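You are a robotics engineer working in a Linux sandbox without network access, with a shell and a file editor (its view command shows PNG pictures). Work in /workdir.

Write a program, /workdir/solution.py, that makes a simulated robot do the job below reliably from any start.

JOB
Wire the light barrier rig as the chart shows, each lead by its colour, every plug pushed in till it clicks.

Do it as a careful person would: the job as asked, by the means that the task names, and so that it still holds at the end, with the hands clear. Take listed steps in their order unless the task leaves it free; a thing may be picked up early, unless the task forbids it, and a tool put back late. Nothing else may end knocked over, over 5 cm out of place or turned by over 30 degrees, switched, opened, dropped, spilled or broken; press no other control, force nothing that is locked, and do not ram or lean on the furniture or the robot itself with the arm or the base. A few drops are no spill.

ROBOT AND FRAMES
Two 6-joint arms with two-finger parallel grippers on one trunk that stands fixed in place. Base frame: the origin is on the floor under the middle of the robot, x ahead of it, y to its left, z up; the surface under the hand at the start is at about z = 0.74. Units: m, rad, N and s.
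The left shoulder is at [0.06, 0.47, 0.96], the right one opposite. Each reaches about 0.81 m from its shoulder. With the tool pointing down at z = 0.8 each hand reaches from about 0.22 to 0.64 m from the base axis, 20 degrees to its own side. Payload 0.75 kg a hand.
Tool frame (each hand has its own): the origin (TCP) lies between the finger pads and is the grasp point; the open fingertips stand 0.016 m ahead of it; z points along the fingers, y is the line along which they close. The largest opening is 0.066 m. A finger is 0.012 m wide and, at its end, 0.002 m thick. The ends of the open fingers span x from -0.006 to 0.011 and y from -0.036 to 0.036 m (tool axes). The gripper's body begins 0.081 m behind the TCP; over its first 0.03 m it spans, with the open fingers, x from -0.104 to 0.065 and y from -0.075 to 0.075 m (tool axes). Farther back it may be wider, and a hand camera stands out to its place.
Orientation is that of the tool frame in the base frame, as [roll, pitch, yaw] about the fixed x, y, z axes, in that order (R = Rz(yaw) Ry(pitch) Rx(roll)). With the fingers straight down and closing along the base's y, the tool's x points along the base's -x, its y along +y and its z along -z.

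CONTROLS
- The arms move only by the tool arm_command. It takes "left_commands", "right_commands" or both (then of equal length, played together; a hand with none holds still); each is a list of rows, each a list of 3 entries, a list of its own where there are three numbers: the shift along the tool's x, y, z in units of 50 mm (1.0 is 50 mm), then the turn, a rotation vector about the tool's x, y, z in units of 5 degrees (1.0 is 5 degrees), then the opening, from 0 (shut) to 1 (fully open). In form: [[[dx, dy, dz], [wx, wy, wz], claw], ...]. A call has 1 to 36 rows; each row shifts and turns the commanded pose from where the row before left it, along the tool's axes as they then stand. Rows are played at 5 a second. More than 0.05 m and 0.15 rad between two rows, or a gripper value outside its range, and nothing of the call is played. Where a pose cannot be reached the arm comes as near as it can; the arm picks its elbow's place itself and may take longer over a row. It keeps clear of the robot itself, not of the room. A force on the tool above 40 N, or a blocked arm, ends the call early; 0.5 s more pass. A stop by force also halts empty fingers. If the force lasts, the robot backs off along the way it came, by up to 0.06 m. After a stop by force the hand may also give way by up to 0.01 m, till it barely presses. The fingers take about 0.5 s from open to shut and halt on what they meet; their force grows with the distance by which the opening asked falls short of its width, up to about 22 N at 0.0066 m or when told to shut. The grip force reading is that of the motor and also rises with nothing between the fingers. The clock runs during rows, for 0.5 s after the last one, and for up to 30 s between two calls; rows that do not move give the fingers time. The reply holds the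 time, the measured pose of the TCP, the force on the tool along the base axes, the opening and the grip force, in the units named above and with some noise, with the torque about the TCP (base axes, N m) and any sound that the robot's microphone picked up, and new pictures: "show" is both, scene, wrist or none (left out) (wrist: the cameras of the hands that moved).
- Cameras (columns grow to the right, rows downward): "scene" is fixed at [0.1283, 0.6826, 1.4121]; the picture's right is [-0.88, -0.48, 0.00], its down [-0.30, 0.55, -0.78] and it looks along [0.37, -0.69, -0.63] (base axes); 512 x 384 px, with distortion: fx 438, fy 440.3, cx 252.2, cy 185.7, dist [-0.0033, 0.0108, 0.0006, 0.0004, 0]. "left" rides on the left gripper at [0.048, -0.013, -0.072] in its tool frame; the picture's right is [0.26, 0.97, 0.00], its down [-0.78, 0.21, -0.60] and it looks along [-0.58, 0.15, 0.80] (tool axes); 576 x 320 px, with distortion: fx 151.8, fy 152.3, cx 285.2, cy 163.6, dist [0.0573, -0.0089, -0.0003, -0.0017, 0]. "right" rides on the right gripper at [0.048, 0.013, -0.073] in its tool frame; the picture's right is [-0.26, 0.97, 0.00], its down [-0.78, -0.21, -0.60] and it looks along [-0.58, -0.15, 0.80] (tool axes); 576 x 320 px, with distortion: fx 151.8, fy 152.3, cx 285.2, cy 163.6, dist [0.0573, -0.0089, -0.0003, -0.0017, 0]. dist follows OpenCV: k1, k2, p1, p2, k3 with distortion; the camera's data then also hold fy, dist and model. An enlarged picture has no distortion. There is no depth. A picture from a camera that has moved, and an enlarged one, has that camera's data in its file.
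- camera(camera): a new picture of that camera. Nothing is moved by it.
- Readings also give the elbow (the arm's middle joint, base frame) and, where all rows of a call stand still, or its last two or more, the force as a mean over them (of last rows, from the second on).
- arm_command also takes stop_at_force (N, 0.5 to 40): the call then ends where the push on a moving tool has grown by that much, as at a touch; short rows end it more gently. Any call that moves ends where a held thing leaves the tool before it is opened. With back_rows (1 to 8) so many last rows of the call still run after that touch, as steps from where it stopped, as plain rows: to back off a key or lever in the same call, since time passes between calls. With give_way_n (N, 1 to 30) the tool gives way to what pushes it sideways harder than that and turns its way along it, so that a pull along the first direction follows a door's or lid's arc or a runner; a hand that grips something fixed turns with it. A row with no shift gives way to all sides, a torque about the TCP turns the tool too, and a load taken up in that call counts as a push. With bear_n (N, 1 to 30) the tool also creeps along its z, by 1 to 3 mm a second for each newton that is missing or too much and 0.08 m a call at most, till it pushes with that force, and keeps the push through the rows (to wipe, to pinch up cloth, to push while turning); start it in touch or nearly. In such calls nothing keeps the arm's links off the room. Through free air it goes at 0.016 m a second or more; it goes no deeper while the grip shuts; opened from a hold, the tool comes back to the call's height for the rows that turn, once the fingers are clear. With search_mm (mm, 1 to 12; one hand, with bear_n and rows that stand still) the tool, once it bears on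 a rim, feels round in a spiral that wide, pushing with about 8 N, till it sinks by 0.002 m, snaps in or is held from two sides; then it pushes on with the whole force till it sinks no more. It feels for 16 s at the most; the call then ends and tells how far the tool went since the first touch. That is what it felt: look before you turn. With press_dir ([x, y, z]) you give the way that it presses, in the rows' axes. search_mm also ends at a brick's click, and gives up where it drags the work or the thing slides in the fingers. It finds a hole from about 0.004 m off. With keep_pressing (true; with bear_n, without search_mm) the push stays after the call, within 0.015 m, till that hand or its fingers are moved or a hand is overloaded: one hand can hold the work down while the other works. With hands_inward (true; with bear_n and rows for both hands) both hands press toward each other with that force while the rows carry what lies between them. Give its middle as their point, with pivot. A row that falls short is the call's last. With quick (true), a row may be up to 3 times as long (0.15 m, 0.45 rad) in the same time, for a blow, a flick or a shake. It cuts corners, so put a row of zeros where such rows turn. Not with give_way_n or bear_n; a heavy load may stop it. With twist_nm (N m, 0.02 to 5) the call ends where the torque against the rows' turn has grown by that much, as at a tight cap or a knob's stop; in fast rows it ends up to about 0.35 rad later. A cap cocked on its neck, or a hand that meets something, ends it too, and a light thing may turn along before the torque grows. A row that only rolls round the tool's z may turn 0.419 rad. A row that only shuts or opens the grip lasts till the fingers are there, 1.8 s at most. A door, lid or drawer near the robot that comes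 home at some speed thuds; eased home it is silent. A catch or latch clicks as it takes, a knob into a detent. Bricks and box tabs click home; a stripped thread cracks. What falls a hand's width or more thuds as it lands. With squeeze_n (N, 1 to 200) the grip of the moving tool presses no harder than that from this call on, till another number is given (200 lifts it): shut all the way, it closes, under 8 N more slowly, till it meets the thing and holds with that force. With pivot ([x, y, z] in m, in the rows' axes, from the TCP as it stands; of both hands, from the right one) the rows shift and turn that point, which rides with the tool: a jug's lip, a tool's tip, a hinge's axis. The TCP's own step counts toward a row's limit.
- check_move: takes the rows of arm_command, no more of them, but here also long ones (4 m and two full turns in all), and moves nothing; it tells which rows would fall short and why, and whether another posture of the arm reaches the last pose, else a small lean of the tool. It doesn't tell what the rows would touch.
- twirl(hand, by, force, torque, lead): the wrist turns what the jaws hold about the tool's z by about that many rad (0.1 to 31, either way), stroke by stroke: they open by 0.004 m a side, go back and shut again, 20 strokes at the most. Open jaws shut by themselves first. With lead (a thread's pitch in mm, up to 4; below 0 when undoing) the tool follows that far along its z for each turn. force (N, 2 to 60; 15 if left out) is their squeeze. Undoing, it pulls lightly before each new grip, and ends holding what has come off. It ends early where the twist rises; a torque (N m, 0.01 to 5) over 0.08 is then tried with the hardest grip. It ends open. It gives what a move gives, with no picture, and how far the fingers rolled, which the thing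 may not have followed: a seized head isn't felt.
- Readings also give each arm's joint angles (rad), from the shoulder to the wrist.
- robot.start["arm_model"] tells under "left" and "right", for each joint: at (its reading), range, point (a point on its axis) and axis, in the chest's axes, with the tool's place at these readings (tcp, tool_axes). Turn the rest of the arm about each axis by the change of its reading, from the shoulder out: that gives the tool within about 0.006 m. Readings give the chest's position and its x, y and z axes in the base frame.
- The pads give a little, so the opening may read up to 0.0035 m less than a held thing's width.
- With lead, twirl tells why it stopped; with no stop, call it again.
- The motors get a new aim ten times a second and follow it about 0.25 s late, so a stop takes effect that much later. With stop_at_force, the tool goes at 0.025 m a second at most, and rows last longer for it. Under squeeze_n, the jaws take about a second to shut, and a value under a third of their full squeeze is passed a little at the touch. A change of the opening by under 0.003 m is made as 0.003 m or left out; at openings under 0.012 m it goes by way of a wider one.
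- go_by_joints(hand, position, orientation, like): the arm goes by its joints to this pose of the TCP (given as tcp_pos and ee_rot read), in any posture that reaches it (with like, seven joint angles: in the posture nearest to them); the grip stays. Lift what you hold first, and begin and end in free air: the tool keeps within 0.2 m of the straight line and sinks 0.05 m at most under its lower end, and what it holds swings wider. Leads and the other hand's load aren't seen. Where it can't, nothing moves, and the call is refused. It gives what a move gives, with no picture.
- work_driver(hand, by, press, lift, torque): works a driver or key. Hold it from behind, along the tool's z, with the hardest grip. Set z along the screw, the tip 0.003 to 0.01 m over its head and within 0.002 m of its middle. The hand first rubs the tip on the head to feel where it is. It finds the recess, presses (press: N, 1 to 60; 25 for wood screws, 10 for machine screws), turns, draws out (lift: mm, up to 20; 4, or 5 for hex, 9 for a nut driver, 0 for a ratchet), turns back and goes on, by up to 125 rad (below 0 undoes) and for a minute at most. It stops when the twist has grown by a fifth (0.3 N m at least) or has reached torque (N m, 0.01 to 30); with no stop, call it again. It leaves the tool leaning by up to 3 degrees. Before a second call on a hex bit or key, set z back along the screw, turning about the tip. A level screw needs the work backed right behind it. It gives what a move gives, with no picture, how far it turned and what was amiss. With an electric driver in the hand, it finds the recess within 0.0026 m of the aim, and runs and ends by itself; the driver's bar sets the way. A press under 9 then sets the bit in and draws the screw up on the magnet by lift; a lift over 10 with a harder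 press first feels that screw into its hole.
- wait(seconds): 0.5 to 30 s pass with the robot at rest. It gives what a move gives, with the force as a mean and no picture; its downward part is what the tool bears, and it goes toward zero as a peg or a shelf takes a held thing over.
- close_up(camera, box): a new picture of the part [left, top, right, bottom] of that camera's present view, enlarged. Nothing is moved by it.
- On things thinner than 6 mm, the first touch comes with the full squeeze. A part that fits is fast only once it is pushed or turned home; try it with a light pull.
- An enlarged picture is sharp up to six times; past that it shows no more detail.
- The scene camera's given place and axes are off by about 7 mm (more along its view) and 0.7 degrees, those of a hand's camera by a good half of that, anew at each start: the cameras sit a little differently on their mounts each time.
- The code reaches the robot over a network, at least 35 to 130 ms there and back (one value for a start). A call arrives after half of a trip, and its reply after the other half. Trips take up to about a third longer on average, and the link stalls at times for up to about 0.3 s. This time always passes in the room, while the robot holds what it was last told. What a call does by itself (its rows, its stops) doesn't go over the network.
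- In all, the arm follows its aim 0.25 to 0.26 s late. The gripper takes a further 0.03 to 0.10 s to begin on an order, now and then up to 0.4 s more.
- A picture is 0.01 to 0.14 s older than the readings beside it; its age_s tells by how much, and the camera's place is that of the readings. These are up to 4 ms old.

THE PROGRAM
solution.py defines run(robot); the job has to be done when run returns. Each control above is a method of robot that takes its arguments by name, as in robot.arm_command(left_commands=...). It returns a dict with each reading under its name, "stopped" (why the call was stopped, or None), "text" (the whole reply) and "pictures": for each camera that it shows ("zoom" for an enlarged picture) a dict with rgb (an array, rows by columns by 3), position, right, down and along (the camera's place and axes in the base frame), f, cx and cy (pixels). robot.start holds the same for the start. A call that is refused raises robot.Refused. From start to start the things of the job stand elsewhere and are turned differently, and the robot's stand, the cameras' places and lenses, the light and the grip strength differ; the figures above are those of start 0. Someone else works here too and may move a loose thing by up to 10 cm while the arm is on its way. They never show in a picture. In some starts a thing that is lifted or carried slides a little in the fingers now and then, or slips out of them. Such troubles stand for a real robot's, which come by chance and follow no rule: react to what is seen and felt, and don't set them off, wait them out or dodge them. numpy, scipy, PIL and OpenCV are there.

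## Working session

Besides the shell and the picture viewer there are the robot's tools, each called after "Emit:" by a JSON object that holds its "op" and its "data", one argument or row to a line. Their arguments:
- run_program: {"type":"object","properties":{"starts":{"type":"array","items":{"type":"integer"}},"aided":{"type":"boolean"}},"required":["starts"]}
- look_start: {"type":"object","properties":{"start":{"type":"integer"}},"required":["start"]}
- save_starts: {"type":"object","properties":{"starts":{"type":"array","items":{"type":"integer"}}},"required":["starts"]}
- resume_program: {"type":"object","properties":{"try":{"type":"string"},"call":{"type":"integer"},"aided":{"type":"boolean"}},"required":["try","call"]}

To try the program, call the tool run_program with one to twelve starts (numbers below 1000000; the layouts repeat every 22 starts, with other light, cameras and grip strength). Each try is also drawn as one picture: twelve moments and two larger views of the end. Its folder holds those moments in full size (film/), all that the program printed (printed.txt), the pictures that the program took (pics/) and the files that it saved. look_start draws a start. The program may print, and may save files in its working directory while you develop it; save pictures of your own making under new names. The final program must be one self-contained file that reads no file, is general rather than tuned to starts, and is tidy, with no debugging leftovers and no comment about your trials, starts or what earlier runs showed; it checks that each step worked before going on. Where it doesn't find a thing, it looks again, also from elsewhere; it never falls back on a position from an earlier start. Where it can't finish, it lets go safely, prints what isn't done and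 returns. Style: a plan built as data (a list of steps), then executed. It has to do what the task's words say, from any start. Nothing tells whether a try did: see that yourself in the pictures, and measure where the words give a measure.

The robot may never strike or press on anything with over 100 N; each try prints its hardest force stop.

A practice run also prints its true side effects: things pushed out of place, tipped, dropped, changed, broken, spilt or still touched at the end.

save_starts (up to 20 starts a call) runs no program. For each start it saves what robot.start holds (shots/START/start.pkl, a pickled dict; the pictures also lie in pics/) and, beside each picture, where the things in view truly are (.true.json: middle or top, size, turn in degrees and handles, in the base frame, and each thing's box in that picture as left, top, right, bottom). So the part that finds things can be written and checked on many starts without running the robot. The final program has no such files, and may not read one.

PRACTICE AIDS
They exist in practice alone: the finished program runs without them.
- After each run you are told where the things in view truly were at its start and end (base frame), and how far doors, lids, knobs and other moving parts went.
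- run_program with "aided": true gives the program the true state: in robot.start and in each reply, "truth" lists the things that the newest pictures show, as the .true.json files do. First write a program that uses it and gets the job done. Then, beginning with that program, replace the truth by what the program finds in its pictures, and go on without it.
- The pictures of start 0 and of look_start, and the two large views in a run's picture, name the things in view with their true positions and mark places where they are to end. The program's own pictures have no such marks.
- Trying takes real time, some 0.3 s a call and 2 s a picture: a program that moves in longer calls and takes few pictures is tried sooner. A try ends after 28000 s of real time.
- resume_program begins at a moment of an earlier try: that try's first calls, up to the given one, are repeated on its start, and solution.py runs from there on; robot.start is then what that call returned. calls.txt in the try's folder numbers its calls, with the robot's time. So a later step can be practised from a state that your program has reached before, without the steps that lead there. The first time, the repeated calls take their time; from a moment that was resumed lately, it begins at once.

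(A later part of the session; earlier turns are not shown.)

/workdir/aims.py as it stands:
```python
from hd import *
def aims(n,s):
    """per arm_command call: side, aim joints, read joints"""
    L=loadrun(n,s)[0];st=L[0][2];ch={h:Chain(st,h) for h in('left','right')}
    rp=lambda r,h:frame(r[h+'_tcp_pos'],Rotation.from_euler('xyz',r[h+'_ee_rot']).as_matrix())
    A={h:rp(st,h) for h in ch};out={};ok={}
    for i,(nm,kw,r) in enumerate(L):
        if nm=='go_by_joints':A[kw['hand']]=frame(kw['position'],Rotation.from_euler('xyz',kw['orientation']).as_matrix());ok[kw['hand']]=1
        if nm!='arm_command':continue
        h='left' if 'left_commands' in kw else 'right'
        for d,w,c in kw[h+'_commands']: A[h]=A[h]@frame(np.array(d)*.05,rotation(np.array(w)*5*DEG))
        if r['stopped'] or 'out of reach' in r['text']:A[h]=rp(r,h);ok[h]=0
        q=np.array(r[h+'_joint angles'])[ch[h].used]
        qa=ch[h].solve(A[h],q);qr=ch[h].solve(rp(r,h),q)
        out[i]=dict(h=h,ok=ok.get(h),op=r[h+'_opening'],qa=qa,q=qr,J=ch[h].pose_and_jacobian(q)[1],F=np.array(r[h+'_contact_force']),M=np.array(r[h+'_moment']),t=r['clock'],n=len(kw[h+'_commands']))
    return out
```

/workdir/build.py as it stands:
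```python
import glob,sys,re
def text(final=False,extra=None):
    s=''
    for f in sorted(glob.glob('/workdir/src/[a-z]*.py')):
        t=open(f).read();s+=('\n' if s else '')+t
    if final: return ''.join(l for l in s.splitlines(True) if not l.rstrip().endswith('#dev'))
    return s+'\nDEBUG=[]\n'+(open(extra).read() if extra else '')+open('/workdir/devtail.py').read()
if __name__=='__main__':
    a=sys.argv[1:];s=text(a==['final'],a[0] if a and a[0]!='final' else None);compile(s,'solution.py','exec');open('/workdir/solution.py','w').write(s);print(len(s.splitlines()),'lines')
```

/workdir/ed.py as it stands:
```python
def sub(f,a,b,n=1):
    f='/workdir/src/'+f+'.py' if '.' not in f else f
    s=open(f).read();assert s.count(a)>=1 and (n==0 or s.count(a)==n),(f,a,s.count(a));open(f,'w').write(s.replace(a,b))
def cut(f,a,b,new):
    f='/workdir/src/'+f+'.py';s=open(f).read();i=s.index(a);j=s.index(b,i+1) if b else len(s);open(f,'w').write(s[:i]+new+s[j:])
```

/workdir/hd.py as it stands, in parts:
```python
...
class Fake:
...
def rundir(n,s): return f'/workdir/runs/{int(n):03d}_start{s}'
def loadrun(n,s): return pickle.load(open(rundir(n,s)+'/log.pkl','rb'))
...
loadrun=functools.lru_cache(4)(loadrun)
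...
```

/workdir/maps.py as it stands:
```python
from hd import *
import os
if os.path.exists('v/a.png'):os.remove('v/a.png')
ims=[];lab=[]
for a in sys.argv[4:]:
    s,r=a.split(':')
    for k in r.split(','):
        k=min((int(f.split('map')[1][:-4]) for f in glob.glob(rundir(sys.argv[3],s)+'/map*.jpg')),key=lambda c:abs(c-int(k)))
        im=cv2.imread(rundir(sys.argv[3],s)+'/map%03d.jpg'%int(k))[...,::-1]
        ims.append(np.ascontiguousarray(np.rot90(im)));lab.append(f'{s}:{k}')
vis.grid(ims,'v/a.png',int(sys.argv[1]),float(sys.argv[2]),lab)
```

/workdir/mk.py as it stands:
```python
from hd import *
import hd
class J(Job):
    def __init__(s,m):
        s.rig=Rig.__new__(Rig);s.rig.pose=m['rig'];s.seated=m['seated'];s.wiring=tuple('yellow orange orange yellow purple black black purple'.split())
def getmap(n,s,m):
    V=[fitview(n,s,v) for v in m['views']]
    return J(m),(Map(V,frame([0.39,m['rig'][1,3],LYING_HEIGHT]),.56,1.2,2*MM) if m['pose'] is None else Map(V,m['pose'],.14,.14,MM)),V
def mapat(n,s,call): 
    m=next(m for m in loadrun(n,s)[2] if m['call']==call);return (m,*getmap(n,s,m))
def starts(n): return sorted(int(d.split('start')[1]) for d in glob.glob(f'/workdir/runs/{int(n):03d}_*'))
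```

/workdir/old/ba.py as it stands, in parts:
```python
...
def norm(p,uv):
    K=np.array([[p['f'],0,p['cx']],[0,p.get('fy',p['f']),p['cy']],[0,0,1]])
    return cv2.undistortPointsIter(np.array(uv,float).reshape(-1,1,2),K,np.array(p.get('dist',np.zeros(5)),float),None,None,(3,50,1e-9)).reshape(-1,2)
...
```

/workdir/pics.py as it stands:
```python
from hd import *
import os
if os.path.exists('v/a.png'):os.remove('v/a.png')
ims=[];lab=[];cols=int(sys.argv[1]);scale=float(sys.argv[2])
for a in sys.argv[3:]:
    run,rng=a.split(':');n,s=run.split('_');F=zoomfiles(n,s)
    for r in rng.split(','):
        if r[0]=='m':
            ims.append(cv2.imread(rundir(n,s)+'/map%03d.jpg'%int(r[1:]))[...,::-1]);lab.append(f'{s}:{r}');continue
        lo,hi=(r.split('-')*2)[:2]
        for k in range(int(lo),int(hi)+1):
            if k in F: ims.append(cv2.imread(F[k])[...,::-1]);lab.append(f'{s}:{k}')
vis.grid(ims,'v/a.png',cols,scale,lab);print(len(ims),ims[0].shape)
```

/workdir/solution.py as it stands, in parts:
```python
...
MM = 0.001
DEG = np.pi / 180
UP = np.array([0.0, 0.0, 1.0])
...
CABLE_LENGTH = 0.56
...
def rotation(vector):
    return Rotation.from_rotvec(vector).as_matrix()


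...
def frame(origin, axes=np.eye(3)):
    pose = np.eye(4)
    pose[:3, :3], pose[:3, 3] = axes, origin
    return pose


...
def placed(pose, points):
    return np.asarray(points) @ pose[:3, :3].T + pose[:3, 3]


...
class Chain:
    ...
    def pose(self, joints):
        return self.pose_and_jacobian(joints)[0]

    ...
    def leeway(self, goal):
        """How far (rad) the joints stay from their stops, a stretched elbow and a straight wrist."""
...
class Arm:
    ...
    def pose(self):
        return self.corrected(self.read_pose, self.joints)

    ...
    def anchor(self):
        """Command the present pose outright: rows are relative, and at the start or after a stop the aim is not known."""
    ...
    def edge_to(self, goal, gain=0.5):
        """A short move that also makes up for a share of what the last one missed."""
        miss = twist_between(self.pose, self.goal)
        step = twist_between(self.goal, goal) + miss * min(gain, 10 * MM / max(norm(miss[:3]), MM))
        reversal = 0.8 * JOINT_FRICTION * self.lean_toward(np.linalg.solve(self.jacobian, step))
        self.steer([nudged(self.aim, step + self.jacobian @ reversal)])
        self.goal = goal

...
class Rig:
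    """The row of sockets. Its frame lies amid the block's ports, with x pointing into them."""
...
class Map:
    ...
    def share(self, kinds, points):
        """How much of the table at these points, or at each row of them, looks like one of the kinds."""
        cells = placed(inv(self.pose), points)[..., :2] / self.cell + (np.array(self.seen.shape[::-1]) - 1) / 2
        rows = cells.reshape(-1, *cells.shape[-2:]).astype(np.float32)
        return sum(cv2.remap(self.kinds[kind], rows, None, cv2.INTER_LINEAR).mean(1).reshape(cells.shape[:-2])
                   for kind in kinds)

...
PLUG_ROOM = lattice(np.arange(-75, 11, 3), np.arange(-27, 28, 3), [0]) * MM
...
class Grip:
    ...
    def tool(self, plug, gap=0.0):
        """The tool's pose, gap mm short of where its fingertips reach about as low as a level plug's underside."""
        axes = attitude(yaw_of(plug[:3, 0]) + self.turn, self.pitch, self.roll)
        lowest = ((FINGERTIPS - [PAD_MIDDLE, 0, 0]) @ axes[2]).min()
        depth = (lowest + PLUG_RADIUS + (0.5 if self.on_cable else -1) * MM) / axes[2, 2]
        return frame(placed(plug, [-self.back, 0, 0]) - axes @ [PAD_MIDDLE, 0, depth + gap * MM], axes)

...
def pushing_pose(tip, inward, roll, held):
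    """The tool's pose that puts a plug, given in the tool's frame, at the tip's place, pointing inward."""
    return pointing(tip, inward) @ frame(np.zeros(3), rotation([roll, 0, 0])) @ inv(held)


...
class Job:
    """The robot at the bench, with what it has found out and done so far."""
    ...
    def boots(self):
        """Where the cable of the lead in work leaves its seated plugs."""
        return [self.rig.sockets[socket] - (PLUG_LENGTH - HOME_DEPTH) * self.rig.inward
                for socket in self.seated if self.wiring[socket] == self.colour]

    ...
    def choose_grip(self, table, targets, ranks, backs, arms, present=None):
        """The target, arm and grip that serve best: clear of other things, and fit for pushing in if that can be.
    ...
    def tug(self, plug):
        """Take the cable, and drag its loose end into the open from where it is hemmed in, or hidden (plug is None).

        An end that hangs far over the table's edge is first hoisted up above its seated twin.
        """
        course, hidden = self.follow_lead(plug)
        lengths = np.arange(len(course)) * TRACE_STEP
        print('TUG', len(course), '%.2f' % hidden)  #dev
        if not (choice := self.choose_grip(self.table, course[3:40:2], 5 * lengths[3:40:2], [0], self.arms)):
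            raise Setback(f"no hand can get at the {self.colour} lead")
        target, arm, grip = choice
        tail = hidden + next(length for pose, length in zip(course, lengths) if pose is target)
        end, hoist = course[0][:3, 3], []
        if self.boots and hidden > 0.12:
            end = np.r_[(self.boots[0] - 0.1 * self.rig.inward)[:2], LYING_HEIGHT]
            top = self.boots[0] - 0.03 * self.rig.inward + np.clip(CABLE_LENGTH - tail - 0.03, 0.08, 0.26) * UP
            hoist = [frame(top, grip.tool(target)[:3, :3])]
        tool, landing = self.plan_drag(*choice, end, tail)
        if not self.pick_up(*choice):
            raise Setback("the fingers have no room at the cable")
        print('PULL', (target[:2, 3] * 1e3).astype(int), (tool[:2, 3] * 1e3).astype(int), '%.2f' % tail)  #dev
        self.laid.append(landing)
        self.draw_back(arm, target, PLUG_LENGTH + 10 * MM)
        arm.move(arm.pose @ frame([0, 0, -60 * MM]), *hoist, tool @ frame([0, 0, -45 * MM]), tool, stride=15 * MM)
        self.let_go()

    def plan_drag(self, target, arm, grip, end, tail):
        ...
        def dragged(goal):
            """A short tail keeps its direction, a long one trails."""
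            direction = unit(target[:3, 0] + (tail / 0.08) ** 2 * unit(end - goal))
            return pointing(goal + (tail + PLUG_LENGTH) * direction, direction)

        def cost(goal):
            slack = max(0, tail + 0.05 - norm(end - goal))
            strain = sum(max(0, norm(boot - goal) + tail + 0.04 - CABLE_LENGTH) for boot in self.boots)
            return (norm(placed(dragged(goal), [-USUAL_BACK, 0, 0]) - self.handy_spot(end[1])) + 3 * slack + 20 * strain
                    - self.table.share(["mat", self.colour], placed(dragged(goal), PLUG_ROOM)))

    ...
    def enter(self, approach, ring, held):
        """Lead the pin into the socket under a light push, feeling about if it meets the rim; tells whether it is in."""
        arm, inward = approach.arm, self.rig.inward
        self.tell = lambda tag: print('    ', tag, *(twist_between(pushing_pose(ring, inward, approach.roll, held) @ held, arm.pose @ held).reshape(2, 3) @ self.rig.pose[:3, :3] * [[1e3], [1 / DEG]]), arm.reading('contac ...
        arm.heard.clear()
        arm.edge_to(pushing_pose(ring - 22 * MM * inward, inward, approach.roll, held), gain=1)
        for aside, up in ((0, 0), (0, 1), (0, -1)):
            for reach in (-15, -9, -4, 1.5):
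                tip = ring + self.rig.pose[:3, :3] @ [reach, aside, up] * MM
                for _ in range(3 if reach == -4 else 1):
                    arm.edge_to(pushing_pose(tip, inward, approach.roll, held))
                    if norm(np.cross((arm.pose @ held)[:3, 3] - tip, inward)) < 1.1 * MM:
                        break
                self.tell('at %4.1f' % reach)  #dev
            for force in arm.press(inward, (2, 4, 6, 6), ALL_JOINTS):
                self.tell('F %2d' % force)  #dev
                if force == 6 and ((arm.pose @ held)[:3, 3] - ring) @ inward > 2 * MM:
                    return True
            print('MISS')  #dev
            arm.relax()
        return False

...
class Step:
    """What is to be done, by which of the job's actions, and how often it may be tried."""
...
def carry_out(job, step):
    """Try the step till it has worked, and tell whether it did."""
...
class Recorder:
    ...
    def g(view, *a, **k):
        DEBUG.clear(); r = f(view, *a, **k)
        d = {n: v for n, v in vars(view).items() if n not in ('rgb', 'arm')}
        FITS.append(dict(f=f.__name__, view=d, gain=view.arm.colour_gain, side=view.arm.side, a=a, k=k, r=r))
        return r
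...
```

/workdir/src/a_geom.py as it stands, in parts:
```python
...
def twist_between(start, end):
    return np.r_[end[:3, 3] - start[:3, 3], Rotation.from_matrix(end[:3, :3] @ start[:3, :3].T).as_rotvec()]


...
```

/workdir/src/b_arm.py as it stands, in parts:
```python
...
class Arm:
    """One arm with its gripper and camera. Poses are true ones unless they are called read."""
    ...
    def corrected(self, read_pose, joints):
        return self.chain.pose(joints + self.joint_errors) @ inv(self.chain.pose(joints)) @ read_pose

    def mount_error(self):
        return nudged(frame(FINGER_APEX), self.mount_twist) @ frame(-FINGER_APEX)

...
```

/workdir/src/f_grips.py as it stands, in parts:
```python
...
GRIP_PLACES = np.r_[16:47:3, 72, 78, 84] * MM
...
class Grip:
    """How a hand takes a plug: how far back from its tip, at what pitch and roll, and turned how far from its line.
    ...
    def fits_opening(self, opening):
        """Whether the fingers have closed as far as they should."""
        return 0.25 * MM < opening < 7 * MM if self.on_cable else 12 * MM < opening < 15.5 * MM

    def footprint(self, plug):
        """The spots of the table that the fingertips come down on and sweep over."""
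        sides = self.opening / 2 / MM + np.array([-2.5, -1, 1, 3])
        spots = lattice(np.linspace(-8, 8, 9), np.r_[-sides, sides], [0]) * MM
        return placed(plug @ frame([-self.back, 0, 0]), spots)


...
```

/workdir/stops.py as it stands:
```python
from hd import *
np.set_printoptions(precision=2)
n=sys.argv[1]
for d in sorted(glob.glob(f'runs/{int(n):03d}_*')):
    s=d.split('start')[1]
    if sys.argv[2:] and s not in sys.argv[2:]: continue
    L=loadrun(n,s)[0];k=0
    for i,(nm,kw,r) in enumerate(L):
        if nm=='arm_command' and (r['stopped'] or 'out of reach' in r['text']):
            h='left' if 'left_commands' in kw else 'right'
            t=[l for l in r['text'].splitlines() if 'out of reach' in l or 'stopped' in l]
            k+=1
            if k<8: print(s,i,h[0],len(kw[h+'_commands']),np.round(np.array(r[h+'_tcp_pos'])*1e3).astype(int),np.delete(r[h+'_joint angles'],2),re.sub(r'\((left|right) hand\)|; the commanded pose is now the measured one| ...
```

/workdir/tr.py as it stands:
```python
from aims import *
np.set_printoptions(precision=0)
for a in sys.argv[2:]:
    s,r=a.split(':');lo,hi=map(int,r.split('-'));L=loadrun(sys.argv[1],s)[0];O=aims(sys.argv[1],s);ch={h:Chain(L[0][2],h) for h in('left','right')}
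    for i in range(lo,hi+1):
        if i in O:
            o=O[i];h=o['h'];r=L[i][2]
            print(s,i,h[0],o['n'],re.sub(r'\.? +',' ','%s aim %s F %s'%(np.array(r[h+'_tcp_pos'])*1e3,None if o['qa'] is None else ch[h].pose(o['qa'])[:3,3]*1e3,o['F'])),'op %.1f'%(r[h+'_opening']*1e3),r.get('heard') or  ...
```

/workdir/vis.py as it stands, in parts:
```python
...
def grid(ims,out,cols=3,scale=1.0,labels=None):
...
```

```bash
cd /workdir && python maps.py 4 0.62 27 59:96,136 53:99,117 58:262,295,319,341,392,414 56:277,304; python tr.py 27 59:103-108; for s in 46 56 59 60 62; do grep -B11 -m1 MISS runs/027_start$s/out.txt | grep -E 'held|ring|at |F  6' | cut -c1-90; echo; done
```

```text
59 103 r 1 [ 313 -161 759.] aim [ 316 -154 763.] F [-6 -7 4.] op 24.1  
59 104 r 2 [ 313 -160 759.] aim [ 316 -154 763.] F [-1 -1 3.] op 13.7  
59 105 r 29 [494 -2 796.] aim [499 3 806.] F [-11 -12 2.] op 13.7 thud 
59 108 r 1 [503 -6 790.] aim [508 -2 799.] F [-13 -13 3.] op 13.7  
  held [ 0.6 -0.4 -2.  -0.8 -0.7] sup 0.83 like 1.37 truth None [261 t=260]
  ring [ 0.3 -0.5  0.2] score 0.71 unexpl 0.09 blur 0.5
     at -15.0 [-15.3  -0.   -0.8] [-0.1  0.2 -0.1] [-8.5 -7.1  3. ]
     at -9.0 [-8.9 -0.5 -1. ] [-0.   0.3  0.1] [-8.6 -7.3  3. ]
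     at -4.0 [-3.6 -0.4 -1.8] [ 0.1 -0.1 -0.4] [ 9.7  8.5 -5.9]
     at  1.5 [0.5 1.2 2.1] [-0.1 -0.3  0.2] [-10.8  -7.3   3.1]
     F  6 [0.7 1.4 1.9] [0.  0.1 0.3] [-11.2  -3.5   4.8]
     F  6 [0.6 1.4 1.7] [0.1 0.2 0.2] [-11.8  -2.1   4.2]

  held [ 1.9 -0.6 -1.  -4.2 -0.4] sup 0.98 like 1.39 truth None [132 t=146]
  ring [ 1.   0.1 -0.5] score 0.99 unexpl 0.16 blur 1.3
     at -15.0 [-17.    0.1  -1.3] [ 0.2 -0.2 -0. ] [-13.9  16.9   1.9]
     at -9.0 [-9.6 -1.2 -1.3] [ 0.1  0.2 -0. ] [-14.4  18.8   2. ]
     at -4.0 [-3.9  1.4 -3.8] [0.1 0.1 0.3] [ 18.2 -21.3  -5.5]
     at  1.5 [-1.   0.8  0.8] [ 0.1 -0.2  0.3] [-13.1  15.7  -0.2]
     F  6 [-0.1  0.2  2.1] [-0.1  0.2  0. ] [-19.3  13.5   2.9]
     F  6 [-0.   0.1  2.1] [-0.1  0.2  0.2] [-16.    8.7   4.3]

  held [-2.7 -0.1  1.1 -1.1  0.4] sup 0.79 like 1.34 truth None [388 t=436]
  ring [ 0.8 -0.4 -0.9] score 0.88 unexpl 0.02 blur 1.0
     at -15.0 [-16.1   2.7   0.7] [0.3 0.2 0.2] [-12.4 -13.    2.5]
     at -9.0 [-10.3   1.5  -0.3] [0.  0.1 0.2] [-12.9 -14.2   2.2]
     at -4.0 [-4.8 -0.3 -2.3] [-0.2  0.5 -0.1] [10.2 11.6 -3.5]
     at  1.5 [0.2 2.4 0.5] [0.2 0.  0.2] [-16.3 -14.8   2.8]
     F  6 [0.  2.2 1.2] [ 0.3  0.3 -0.2] [-5.2  2.8  3.9]
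     F  6 [0.  2.2 1.1] [ 0.2  0.2 -0.1] [-4.4  4.2  3.8]

  held [-0.6 -0.1 -0.4 -0.6  0.5] sup 0.96 like 1.49 truth None [105 t=103]
  ring [ 0.6  0.1 -0. ] score 0.84 unexpl 0.02 blur 1.2
     at -15.0 [-15.6   0.6  -1.4] [-0.2 -0.  -0. ] [-13.7 -15.    1.2]
     at -9.0 [-8.9  0.8 -1.1] [-0.3 -0.  -0. ] [-13.6 -16.9   2.3]
     at -4.0 [-4.1  0.1 -3.4] [-0.   0.1  0.1] [13.5 16.6 -5.6]
     at  1.5 [-1.4 -0.4 -0.3] [ 0.1 -0.  -0.1] [-11.6 -13.5   0.1]
     F  6 [ 0.3 -0.   2.6] [-0.2  0.3 -0.4] [-18.5 -14.    3.5]
     F  6 [ 0.3 -0.   2.6] [-0.2  0.3 -0.4] [-18. -12.   3.]

  held [-1.  -0.6 -0.1 -0.3 -0.1] sup 0.95 like 1.44 truth None [105 t=103]
  ring [ 0.7 -1.3 -0.9] score 0.77 unexpl 0.03 blur 1.0
     at -15.0 [-16.3   1.   -0.5] [0.1 0.1 0.3] [-10.3 -13.1   2.3]
     at -9.0 [-9.3  0.3 -1.2] [0.1 0.  0.3] [-10.5 -13.3   2.8]
     at -4.0 [-4.8  0.  -4.2] [-0.   0.2  0.1] [11.2 12.7 -5.1]
     at  1.5 [-0.1  1.2  1.9] [ 0.3 -0.   0.3] [-11.  -13.1   2.3]
     F  6 [0.1 1.2 2. ] [ 0.2 -0.   0.2] [-13.   -7.4   2.9]
     F  6 [0.2 1.2 2. ] [ 0.2 -0.   0.2] [-12.3  -7.4   4.2]
```

View /workdir/v/a.png

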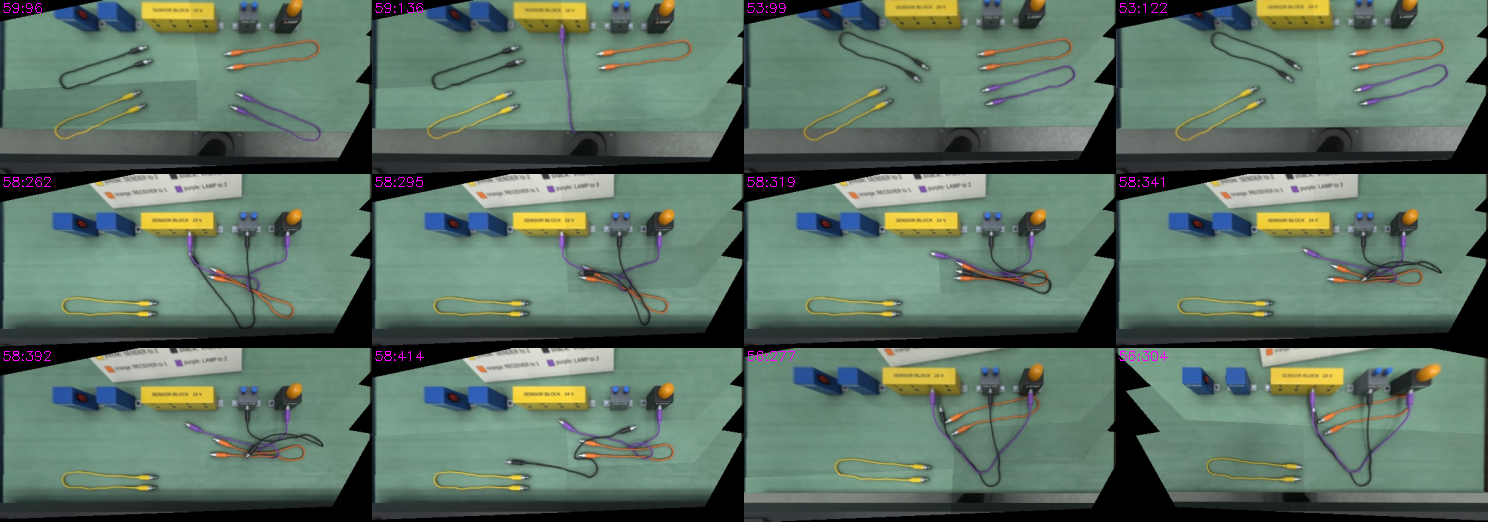

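```bash
cd /workdir && python - <<'EOF'
from ed import *
sub('g_job','''                for _ in range(3 if reach == -4 else 1):
                    arm.edge_to(pushing_pose(tip, inward, approach.roll, held))
                    if norm(np.cross((arm.pose @ held)[:3, 3] - tip, inward)) < 1.1 * MM:
                        break
''','''                arm.edge_to(pushing_pose(tip, inward, approach.roll, held))
''')
sub('g_job','''            top = self.boots[0] - 0.03 * self.rig.inward + np.clip(CABLE_LENGTH - tail - 0.03, 0.08, 0.26) * UP
            hoist = [frame(top, grip.tool(target)[:3, :3])]
''','''            top = self.boots[0] + np.clip(CABLE_LENGTH - tail - 0.025, 0.1, 0.26) * UP
            swings = [frame(top, rotation([0, -angle * DEG, 0]) @ grip.tool(target)[:3, :3]) for angle in range(0, 91, 15)]
            hoist = [max(swings, key=lambda pose: min(arm.chain.leeway(pose), 0.2))]
''')
sub('g_job','''self.choose_grip(self.table, course[3:40:2], 5 * lengths[3:40:2], [0], self.arms)''','''self.choose_grip(self.table, course[2:40:2], 8 * lengths[2:40:2], [0], self.arms)''')
sub('g_job','''                    - self.table.share(["mat", self.colour], placed(dragged(goal), PLUG_ROOM)))''','''                    - 2 * self.table.share(["mat", self.colour], placed(dragged(goal), 1.7 * PLUG_ROOM)))''')
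EOF
cat > res.py <<'EOF'
"""python res.py RUN START CALL 'sockets' -> builds a resuming solution.py"""
from mk import *
import subprocess
n,s,c=map(int,sys.argv[1:4]);L,F,M=loadrun(n,s);m=next(m for m in M if m['call']>=c)
cal={l.split()[1]:[[float(x)*1e-3 for x in g.split()] for g in re.findall(r'\[(.*?)\]',l)[:2]] for l in open(rundir(n,s)+'/out.txt') if l.startswith('CAL')}
gain={f['side']:f['gain'].tolist() for f in F}
st={k:v for k,v in L[0][2].items() if k not in('pictures','text','truth')}
st['pictures']={h:{k:(np.asarray(v).tolist()) for k,v in L[0][2]['pictures'][h].items() if k!='rgb'} for h in('left','right')}
import json
open('x1.py','w').write(f'''
import json
START=json.loads({json.dumps(st,default=lambda x:np.asarray(x).tolist())!r})
def run(robot):
    now_=robot.start
    for p in START['pictures'].values(): p['rgb']=np.zeros((320,576,3))
    robot.start=START;job=Job(robot)
    job.rig=Rig.__new__(Rig);job.rig.pose=np.array({m['rig'].tolist()});job.seated={m['seated'] or 'set()'}
    job.wiring=tuple('yellow orange orange yellow purple black black purple'.split())
    for arm in job.arms:
        arm.reply=now_;arm.joint_errors,arm.mount_twist=map(np.array,{cal}[arm.side]);arm.colour_gain=np.array({gain}[arm.side]);arm.anchor()
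    job.active=min(job.arms,key=lambda a:abs(a.pose[1,3]))
    for k in {[int(x) for x in sys.argv[4]]}: carry_out(job,Step('x',job.connect,(k,),3))
    print('SEATED',job.seated)
''')
subprocess.run(['python','build.py','x1.py'])
EOF
python res.py 27 59 136 7
```

```text
1615 lines
```

Emit:
{"op": "resume_program", "data": {
  "try": "027_start59",
  "call": 136
}}

```text
start 59: the program ran to its end; ended at 223 s after 78 calls; force stops 0; side effects: none; picture: runs/028_start59/film.png
truly, at the start (base frame, m): yellow lead middle [0.278, 0.322, 0.743]; yellow plug middle [0.317, 0.167, 0.747], turned -158.0 degrees; yellow plug middle [0.36, 0.185, 0.747], turned -158.0 degrees; orange lead middle [0.503, -0.305, 0.743]; orange plug middle [0.454, -0.153, 0.747], turned -178.0 degrees; orange plug middle [0.499, -0.146, 0.747], turned 17.0 degrees; black lead middle [0.435, 0.31, 0.743]; black plug middle [0.463, 0.152, 0.747], turned -173.0 degrees; black plug middle [0.507, 0.167, 0.747], turned -170.0 degrees; purple lead middle [0.279, -0.322, 0.743]; purple plug middle [0.317, -0.167, 0.747], turned -22.0 degrees; purple plug middle [0.36, -0.185, 0.747], turned -22.0 degrees
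truly, at the end (base frame, m): yellow lead middle [0.278, 0.322, 0.743]; yellow plug middle [0.317, 0.167, 0.747], turned -158.0 degrees; yellow plug middle [0.36, 0.185, 0.747], turned -158.0 degrees; orange lead middle [0.503, -0.305, 0.743]; orange plug middle [0.454, -0.153, 0.747], turned -178.0 degrees; orange plug middle [0.499, -0.146, 0.747], turned 17.0 degrees; black lead middle [0.436, 0.31, 0.743]; black plug middle [0.464, 0.152, 0.748], turned -169.0 degrees; black plug middle [0.507, 0.167, 0.747], turned -170.0 degrees; purple lead middle [0.41, -0.148, 0.763]; purple plug middle [0.545, -0.014, 0.777], turned 96.0 degrees; purple plug middle [0.545, -0.305, 0.776], turned 90.0 degrees; magnifying glass middle [0.847, -0.44, 0.749], turned -70.0 degrees
```

```bash
cd /workdir && python brief.py 28 59:7; python maps.py 3 0.7 28 59:20,45; python tr.py 28 59:28-33; python res.py 26 21 693 1; ls runs/028_start59 | grep map
```

```text
== 028_start59 
7p r: m11 m21 TUG 37 0.26 L0 PULL [288 -29] [477 180] 0.31 DRAW15 m46(374,-122,-105) R34 <snap> SEATED {4, 7} END [78 t=222] real 100 cpu 9
59 28 l 1 [287 -33 772.] aim [287 -35 775.] F [ 3 -4 3.] op 16.9  
59 29 l 1 [286 -32 763.] aim [284 -35 767.] F [ 2 -4 4.] op 16.9  
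59 30 l 1 [285 -32 762.] aim [282 -36 764.] F [ 8 -10 8.] op 16.9  
59 31 l 2 [285 -32 762.] aim [282 -36 764.] F [-3 7 8.] op 2.2  
59 32 l 2 [295 -33 766.] aim [303 -36 775.] F [-16 21 4.] op 2.2  
59 33 l 36 [483 123 861.] aim [485 121 882.] F [ 16 -18 -3.] op 2.2  
1615 lines
map011.jpg
map021.jpg
map046.jpg
```

View /workdir/v/a.png

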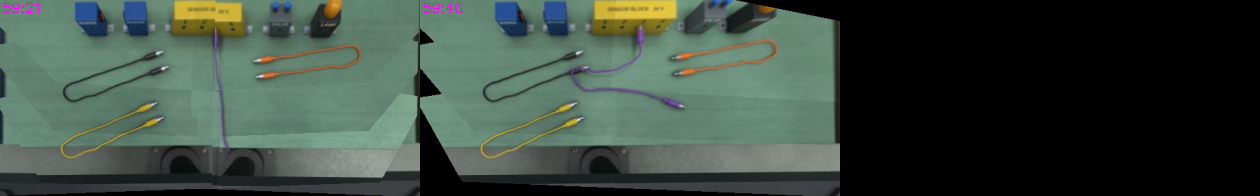

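Emit:
{"op": "resume_program", "data": {
  "try": "026_start21",
  "call": 693
}}

```text
start 21: the program ran to its end; ended at 821 s after 69 calls; force stops 0; side effects: orange lead is still touched; picture: runs/029_start21/film.png
truly, at the start (base frame, m): yellow lead middle [0.244, 0.31, 0.743]; yellow plug middle [0.211, 0.154, 0.747], turned 168.0 degrees; yellow plug middle [0.257, 0.151, 0.747], turned 6.0 degrees; orange lead middle [0.469, -0.106, 0.765]; orange plug middle [0.361, 0.003, 0.747], turned -151.0 degrees; orange plug middle [0.398, 0.029, 0.747], turned 37.0 degrees; black lead middle [0.406, 0.343, 0.743]; black plug middle [0.347, 0.2, 0.747], turned 143.0 degrees; black plug middle [0.389, 0.182, 0.747], turned 154.0 degrees; purple lead middle [0.292, -0.306, 0.743]; purple plug middle [0.283, -0.147, 0.747], turned 167.0 degrees; purple plug middle [0.328, -0.151, 0.747], turned 3.0 degrees; wiring chart middle [0.656, 0.068, 0.873], turned -91.0 degrees
truly, at the end (base frame, m): yellow lead middle [0.379, 0.21, 0.762]; yellow plug middle [0.445, 0.084, 0.776], turned -92.0 degrees; yellow plug middle [0.445, 0.375, 0.776], turned 97.0 degrees; orange lead middle [0.218, 0.207, 0.711]; orange plug middle [0.135, 0.23, 0.492], turned -147.0 degrees; orange plug middle [0.445, 0.134, 0.776], turned -93.0 degrees; black lead middle [0.312, -0.101, 0.756]; black plug middle [0.445, -0.135, 0.776], turned -93.0 degrees; black plug middle [0.445, -0.012, 0.776], turned 91.0 degrees; purple lead middle [0.349, -0.044, 0.757]; purple plug middle [0.444, 0.037, 0.776], turned 89.0 degrees; purple plug middle [0.445, -0.253, 0.776], turned 84.0 degrees; wiring chart middle [0.656, 0.068, 0.873], turned -91.0 degrees
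```

```bash
cd /workdir && python brief.py 29 21:1; head -30 runs/029_start21/out.txt | cut -c1-160; python stops.py 29
```

```text
== 029_start21 
1o l: m11 m21(470,145,-8) TUG 34 0.00 L0/0/0/0 !fingers_did_not_close_[29]
1o l: m41(470,145,-8) TUG 34 0.00 L0/0/0/0 !fingers_did_not_close_[49]
1o l: m61(470,145,-8) TUG 35 0.00 L0/0/0/0 !fingers_did_not_close_[69] SEATED {0, 2, 3, 4, 5, 6, 7} END [69 t=821] real 69 cpu 12
SOCKET 1 orange left 20.0 0.0 [2 t=758]
 survey right orange [-44.2] [] [11 t=762]
 survey left orange [115.3 -49.6] [[470.0, 145.0, -8]] [21 t=773]
TUG 34 0.00
  grip left cost 1.50 [0. 0. 0. 0.] clutter 0.02
  look [0. 0. 0. 0. 0. 0.] truth None [23 t=779]
  grip left cost 2.15 [0. 0. 0. 0.] clutter 0.00
  look [0. 0. 0. 0. 0. 0.] truth None [25 t=780]
   down 12 [ 0.1  0.6 12.1]   down 4 [-2.2  1.1  2.6]   down 0 [-0.5  0.5  1. ]
  opening 0.0 27.4
  SETBACK the fingers did not close on the lead alone [29 t=783]
SOCKET 1 orange left 20.0 0.0 [32 t=787]
 survey left orange [114.2 -49.6] [[470.0, 145.0, -8]] [41 t=792]
TUG 34 0.00
  grip left cost 1.68 [0. 0. 0. 0.] clutter 0.01
  look [-0.5 -0.8  0.   0.   0.   0. ] truth None [43 t=798]
  grip left cost 2.15 [0. 0. 0. 0.] clutter 0.00
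  look [0.5 0.8 0.  0.  0.  0. ] truth None [45 t=799]
   down 12 [-0.6 -1.2 12.1]   down 4 [0.4 0.4 4.3]   down 0 [-0.8  1.2  0.7]
  opening 0.0 29.3
  SETBACK the fingers did not close on the lead alone [49 t=802]
SOCKET 1 orange left 20.0 0.0 [52 t=806]
 survey left orange [113.2 -50.9] [[470.0, 145.0, -8]] [61 t=811]
TUG 35 0.00
  grip left cost 1.76 [0. 0. 0. 0.] clutter 0.01
  look [-0.5 -0.8  0.   0.   0.   0. ] truth None [63 t=816]
  grip left cost 2.15 [0. 0. 0. 0.] clutter 0.00
  look [0.5 0.8 0.  0.  0.  0. ] truth None [65 t=818]
   down 12 [-0.7 -1.2 12.5]   down 4 [-3.4 -1.7  3. ]   down 0 [-1.9 -2.   0.7]
  opening 0.0 27.5
```

```bash
cd /workdir && grep CAL runs/026_start21/out.txt; python tr.py 29 21:26-29; python tr.py 26 21:699-702; python pics.py 3 0.7 29_21:m21,23,25 26_21:m693,696,698
```

```text
CAL left [ -0.    5.5  -4.3 -47.8 -37.7  27.7] [-2.3 -2.6 -3.8 -1.2 -1.2 -0.2] [481.9  69.1] 1.5 [40 t=32]
CAL right [-14.1   1.   -1.    3.3  -3.  -32.7] [-0.8 -1.   4.7 -2.4  1.9 -1.1] [472.2  59.1] 0.0 [76 t=63]
21 26 l 1 [384 154 769.] aim [386 156 772.] F [ 2 -2 5.] op 16.8  
21 27 l 1 [382 156 760.] aim [387 154 765.] F [-5 6 4.] op 16.8  
21 28 l 1 [383 154 758.] aim [390 151 764.] F [-11 12 7.] op 16.7  
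21 29 l 2 [383 153 758.] aim [390 151 764.] F [-8 7 5.] op 0.0  
21 699 l 1 [208 212 775.] aim [206 215 774.] F [ 2 -2 5.] op 16.8  
21 700 l 1 [205 212 767.] aim [203 215 766.] F [ 2 -2 5.] op 16.8  
21 701 l 1 [202 212 764.] aim [201 215 763.] F [ 3 -2 7.] op 16.7  
21 702 l 2 [202 211 764.] aim [201 215 763.] F [ 2 -1 8.] op 0.0  
6 (600, 280, 3)
```

View /workdir/v/a.png

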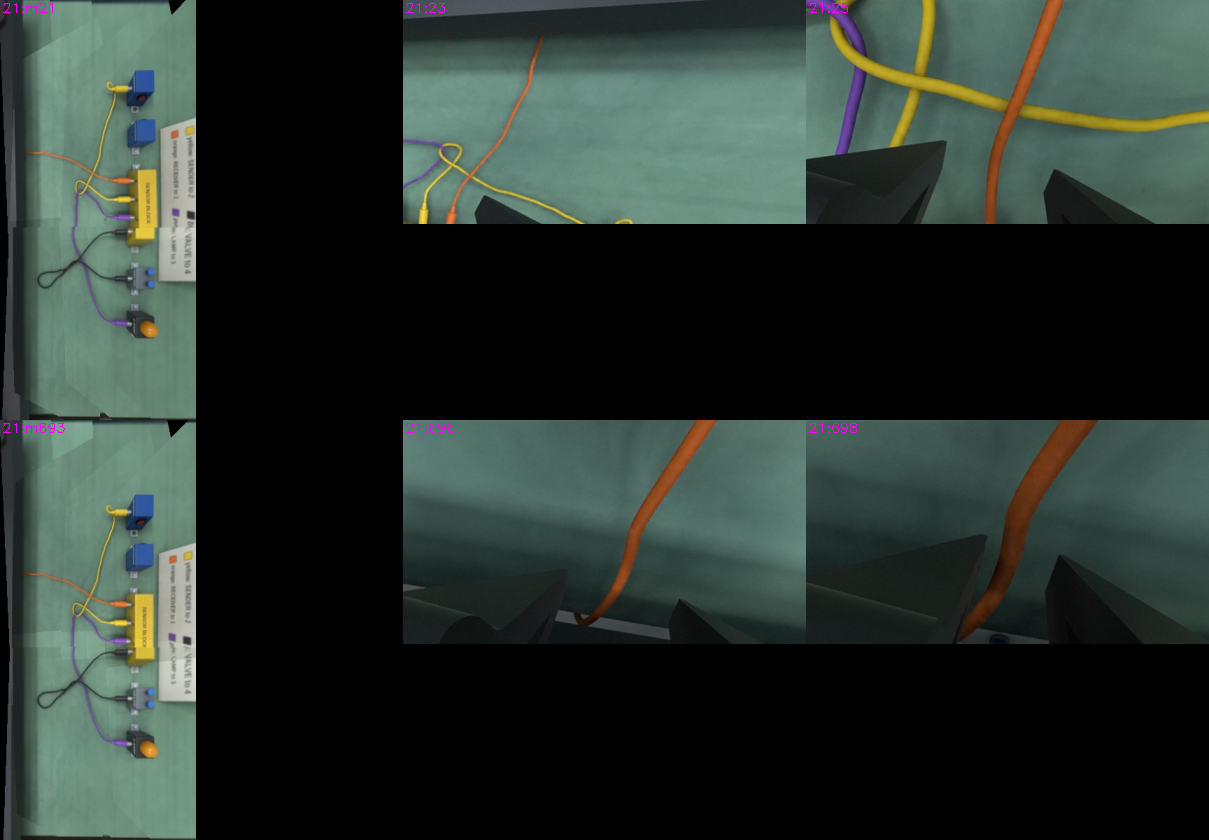

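```bash
cd /workdir && python - <<'EOF'
from ed import *
sub('f_grips','''        """Whether the fingers have closed as far as they should."""
        return 0.25 * MM < opening < 7 * MM if self.on_cable else 12 * MM < opening < 15.5 * MM
''','''        """Whether the fingers have closed as far as they should; their tips may meet under a cable that arches up."""
        if self.on_cable:
            return opening < 7 * MM and (opening > 0.5 * MM or not self.back)
        return 12 * MM < opening < 15.5 * MM
''')
sub('/workdir/res.py',"gain={f['side']","""for h in cal:
    A=Arm(Fake(L[0][2]),h);W=[f['view'] for f in F if f['side']==h][::5][-12:]
    def mis(x):
        A.joint_errors,A.mount_twist=x[:6],x[6:]
        return np.concatenate([np.r_[twist_between(A.corrected(v['read_tool'],v['joints']),v['tool']),twist_between(v['tool']@A.mount_error()@inv(v['read_tool'])@v['read_pose'],v['pose'])] for v in W])
    r=least_squares(mis,np.ravel(cal[h]));print(h,r.cost);cal[h]=r.x.reshape(2,6).tolist()
gain={f['side']""")
EOF
python res.py 26 21 693 1
```

```text
1617 lines
left 8.734480338870306e-31
right 0.00013618839767298211
```

Emit:
{"op": "resume_program", "data": {
  "try": "026_start21",
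  "call": 693
}}

```text
start 21: the program ran to its end; ended at 845 s after 73 calls; force stops 0; side effects: none; picture: runs/030_start21/film.png
truly, at the start (base frame, m): yellow lead middle [0.244, 0.31, 0.743]; yellow plug middle [0.211, 0.154, 0.747], turned 168.0 degrees; yellow plug middle [0.257, 0.151, 0.747], turned 6.0 degrees; orange lead middle [0.469, -0.106, 0.765]; orange plug middle [0.361, 0.003, 0.747], turned -151.0 degrees; orange plug middle [0.398, 0.029, 0.747], turned 37.0 degrees; black lead middle [0.406, 0.343, 0.743]; black plug middle [0.347, 0.2, 0.747], turned 143.0 degrees; black plug middle [0.389, 0.182, 0.747], turned 154.0 degrees; purple lead middle [0.292, -0.306, 0.743]; purple plug middle [0.283, -0.147, 0.747], turned 167.0 degrees; purple plug middle [0.328, -0.151, 0.747], turned 3.0 degrees; wiring chart middle [0.656, 0.068, 0.873], turned -91.0 degrees
truly, at the end (base frame, m): yellow lead middle [0.38, 0.211, 0.766]; yellow plug middle [0.445, 0.375, 0.776], turned 97.0 degrees; orange lead middle [0.377, 0.268, 0.771]; orange plug middle [0.445, 0.255, 0.776], turned -84.0 degrees; orange plug middle [0.444, 0.132, 0.776], turned -91.0 degrees; black lead middle [0.312, -0.101, 0.756]; black plug middle [0.445, -0.012, 0.776], turned 91.0 degrees; purple lead middle [0.352, -0.043, 0.757]; purple plug middle [0.444, 0.037, 0.776], turned 89.0 degrees; wiring chart middle [0.656, 0.068, 0.873], turned -91.0 degrees
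```

```bash
cd /workdir && python brief.py 30 21:1; grep opening runs/030_start21/out.txt; python maps.py 3 0.7 30 21:20,45,70
```

```text
== 030_start21 
1o l: m11 m21 TUG 34 0.29 L0/30/0/0 PULL [198 218] [348 258] 0.30 DRAW75 m44(290,119,-150) L31 <snap> SEATED {0, 1, 2, 3, 4, 5, 6, 7} END [73 t=845] real 97 cpu 8
  opening 0.1 33.1
  opening 13.6 33.1
```

View /workdir/v/a.png

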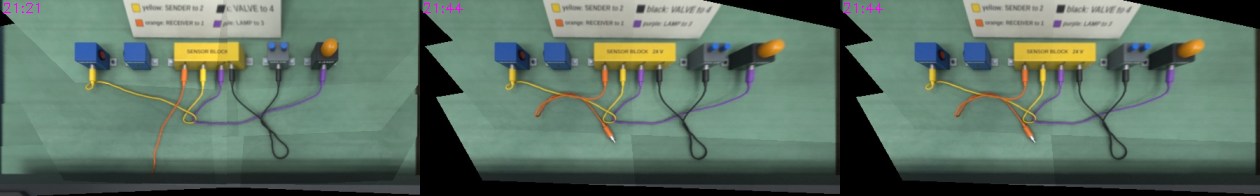

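```bash
cd /workdir && grep -E 'inspect 6|HANGS|JAM' runs/027_start61/out.txt | cut -c1-80; grep -A28 'SOCKET 7' runs/027_start46/out.txt | tail -3 >/dev/null; grep -B24 -A3 -m1 JAM runs/027_start46/out.txt | cut -c1-130; cat > t16.py <<'EOF'
from mk import *
np.set_printoptions(precision=2)
ims=[]
for n,s,k in ((27,45,0),(27,45,4),(27,59,0),(24,1,0)):
    L,F,M=loadrun(n,s);m=[m for m in M if m['pose'] is not None][k];j,T,V=getmap(n,s,m);plug=next(x['r'] for x in F if x['view']['call']==m['call'])
    print(np.array([1-T.share(['mat'],Grip(b,0).footprint(plug)) for b in GRIP_PLACES]),(V[0].tool[:3,3]-placed(plug,[-.031,0,0]))@plug[:3,:3]*1e3)
    ims+=[np.clip(T.image,0,255).astype(np.uint8),np.dstack([T.kinds['black']*255,T.kinds['mat']*200,T.seen*50]).astype(np.uint8)]
vis.grid(ims,'v/a.png',8,1.2,['']*8)
EOF
python t16.py; grep -A5 -m1 SOCKET runs/027_start45/out.txt; ls runs/027_start58/film
```

```text
  inspect 6 [12.2 -0.6 -1.2] [281 t=315]
  inspect 6 [11.1 -0.3 -0.7] [610 t=705]
HANGS 6
JAM
  inspect 6 [10.3 -0.4 -0.1] [629 t=722]
  inspect 6 [12.  -0.7 -1.2] [631 t=723]
HANGS 6
JAM
  inspect 6 None [655 t=748]
  inspect 6 [10.5 -0.4 -0.1] [697 t=791]
  inspect 6 [10.7 -0.4 -0.1] [713 t=816]
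  grip right cost 0.42 [34. 20.  0.  0.] clutter 0.00
  look [-0.1 -0.6  0.9 -1.2  0.5 -1. ] truth None [161 t=159]
   down 12 [-5.5  0.6 10.9]   down 4 [-1.2  0.8  4.4]   down 0 [ 0.3 -0.9  1.5]
  opening 13.5 30.0
DRAW29
  held [-0.5 -0.  -2.   0.8  0.4] sup 0.98 like 1.49 truth None [168 t=168]
  ring [-0.3 -0.3  1. ] score 0.70 unexpl 0.08 blur 0.6
     at -15.0 [-15.7   0.7  -1.7] [-0.1  0.1  0.4] [-8.3 -4.   2.9]
     at -9.0 [-10.1  -0.1  -0.9] [ 0.2  0.1 -0.1] [-8.  -4.4  3. ]
     at -4.0 [-3.3 -1.3 -0. ] [-0.2  0.3 -0.2] [-2.5 -2.5 -3.7]
     at  1.5 [ 0.9 -0.3  1.9] [-0.1 -0.1  0.1] [-9.4 -4.   3.2]
     F  2 [1.4 0.1 1.4] [ 0.1 -0.   0.1] [-7.9 -2.5  3.6]
     F  4 [1.8 0.3 1.2] [0.  0.1 0.3] [-11.5  -3.5   1.4]
     F  6 [2.1 0.3 1.3] [-0.  -0.   0.3] [-7.5 -1.   1.1]
     F  8 [2.5 0.  1.4] [-0.  -0.1  0.3] [-9.7 -0.2  0.7]
     F 10 [3.6 0.3 1.5] [ 0.1 -0.3  0.5] [-9.3 -0.9  0.4]
     F 12 [5.9 0.  2.2] [ 0.5 -0.8  0.4] [-7.   2.8  0.2]
     F 14 [6.4 0.  2.2] [ 0.8 -0.8  0.2] [-17.3  -2.2   2.8]
     F 16 [7.  0.  2.5] [ 1.  -1.1 -0.1] [-15.    0.2   3.5]
     F 18 [7.3 0.  2.6] [ 0.9 -1.1 -0.4] [-15.5   0.8   3.1]
     F 20 [7.8 0.2 2.9] [ 1.1 -1.4 -0.4] [-17.6   0.8   3.2]
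     F 22 [8.1 0.3 2.8] [ 1.  -1.4  0. ] [-22.1  -0.3   2. ]
     F 24 [8.5 0.1 2.6] [ 1.2 -1.5  0. ] [-22.8  -1.3   3.7]
     F 26 [ 8.8 -0.   2.6] [ 1.2 -1.5  0.1] [-27.6  -1.    4.6]
JAM
   !! 191 stopped in row 3 (right hand): the force on the tool passed its limit at 40 N (the readings are from after the stop); th
  SETBACK stopped in row 3 (right hand): the force on the tool passed its limit at 40 N (the readings are from after the stop); th
   !! 193 stopped in row 4 (right hand): the held thing left the tool; the commanded pose is now the measured one None 
[0.   0.   0.   0.   0.   0.   0.   0.   0.   0.   0.   0.21 0.55 0.86] [-11.86   1.75  58.11]
[0.   0.   0.   0.   0.   0.   0.   0.   0.   0.   0.   0.04 0.24 0.58] [-23.9   -2.84  59.42]
[0.   0.   0.   0.   0.   0.   0.   0.   0.   0.   0.   0.78 0.99 1.  ] [-13.72   3.05  55.42]
[0.   0.   0.   0.   0.   0.   0.   0.   0.   0.   0.   0.68 0.92 1.  ] [-13.79   6.37  56.65]
SOCKET 4 purple right 20.0 8.0 [88 t=78]
 survey right purple [137.1 136.1 -47.9] [[269.0, 19.0, 112], [313.0, 41.0, 112]] [97 t=89]
  grip right cost 0.39 [25. 20.  0.  0.] clutter 0.04
  look [ 0.2 -0.2 -2.4  0.4  0.2 38.1] truth None [99 t=95]
  grip right cost 0.43 [34. 20.  0.  0.] clutter 0.00
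  look [ 0.1 -0.7  1.2 -2.4 -1.1  1.2] truth None [101 t=96]
00_0s.png
01_42s.png
02_87s.png
03_134s.png
04_186s.png
05_266s.png
06_411s.png
07_565s.png
08_740s.png
09_866s.png
10_1016s.png
11_1141s.png
```

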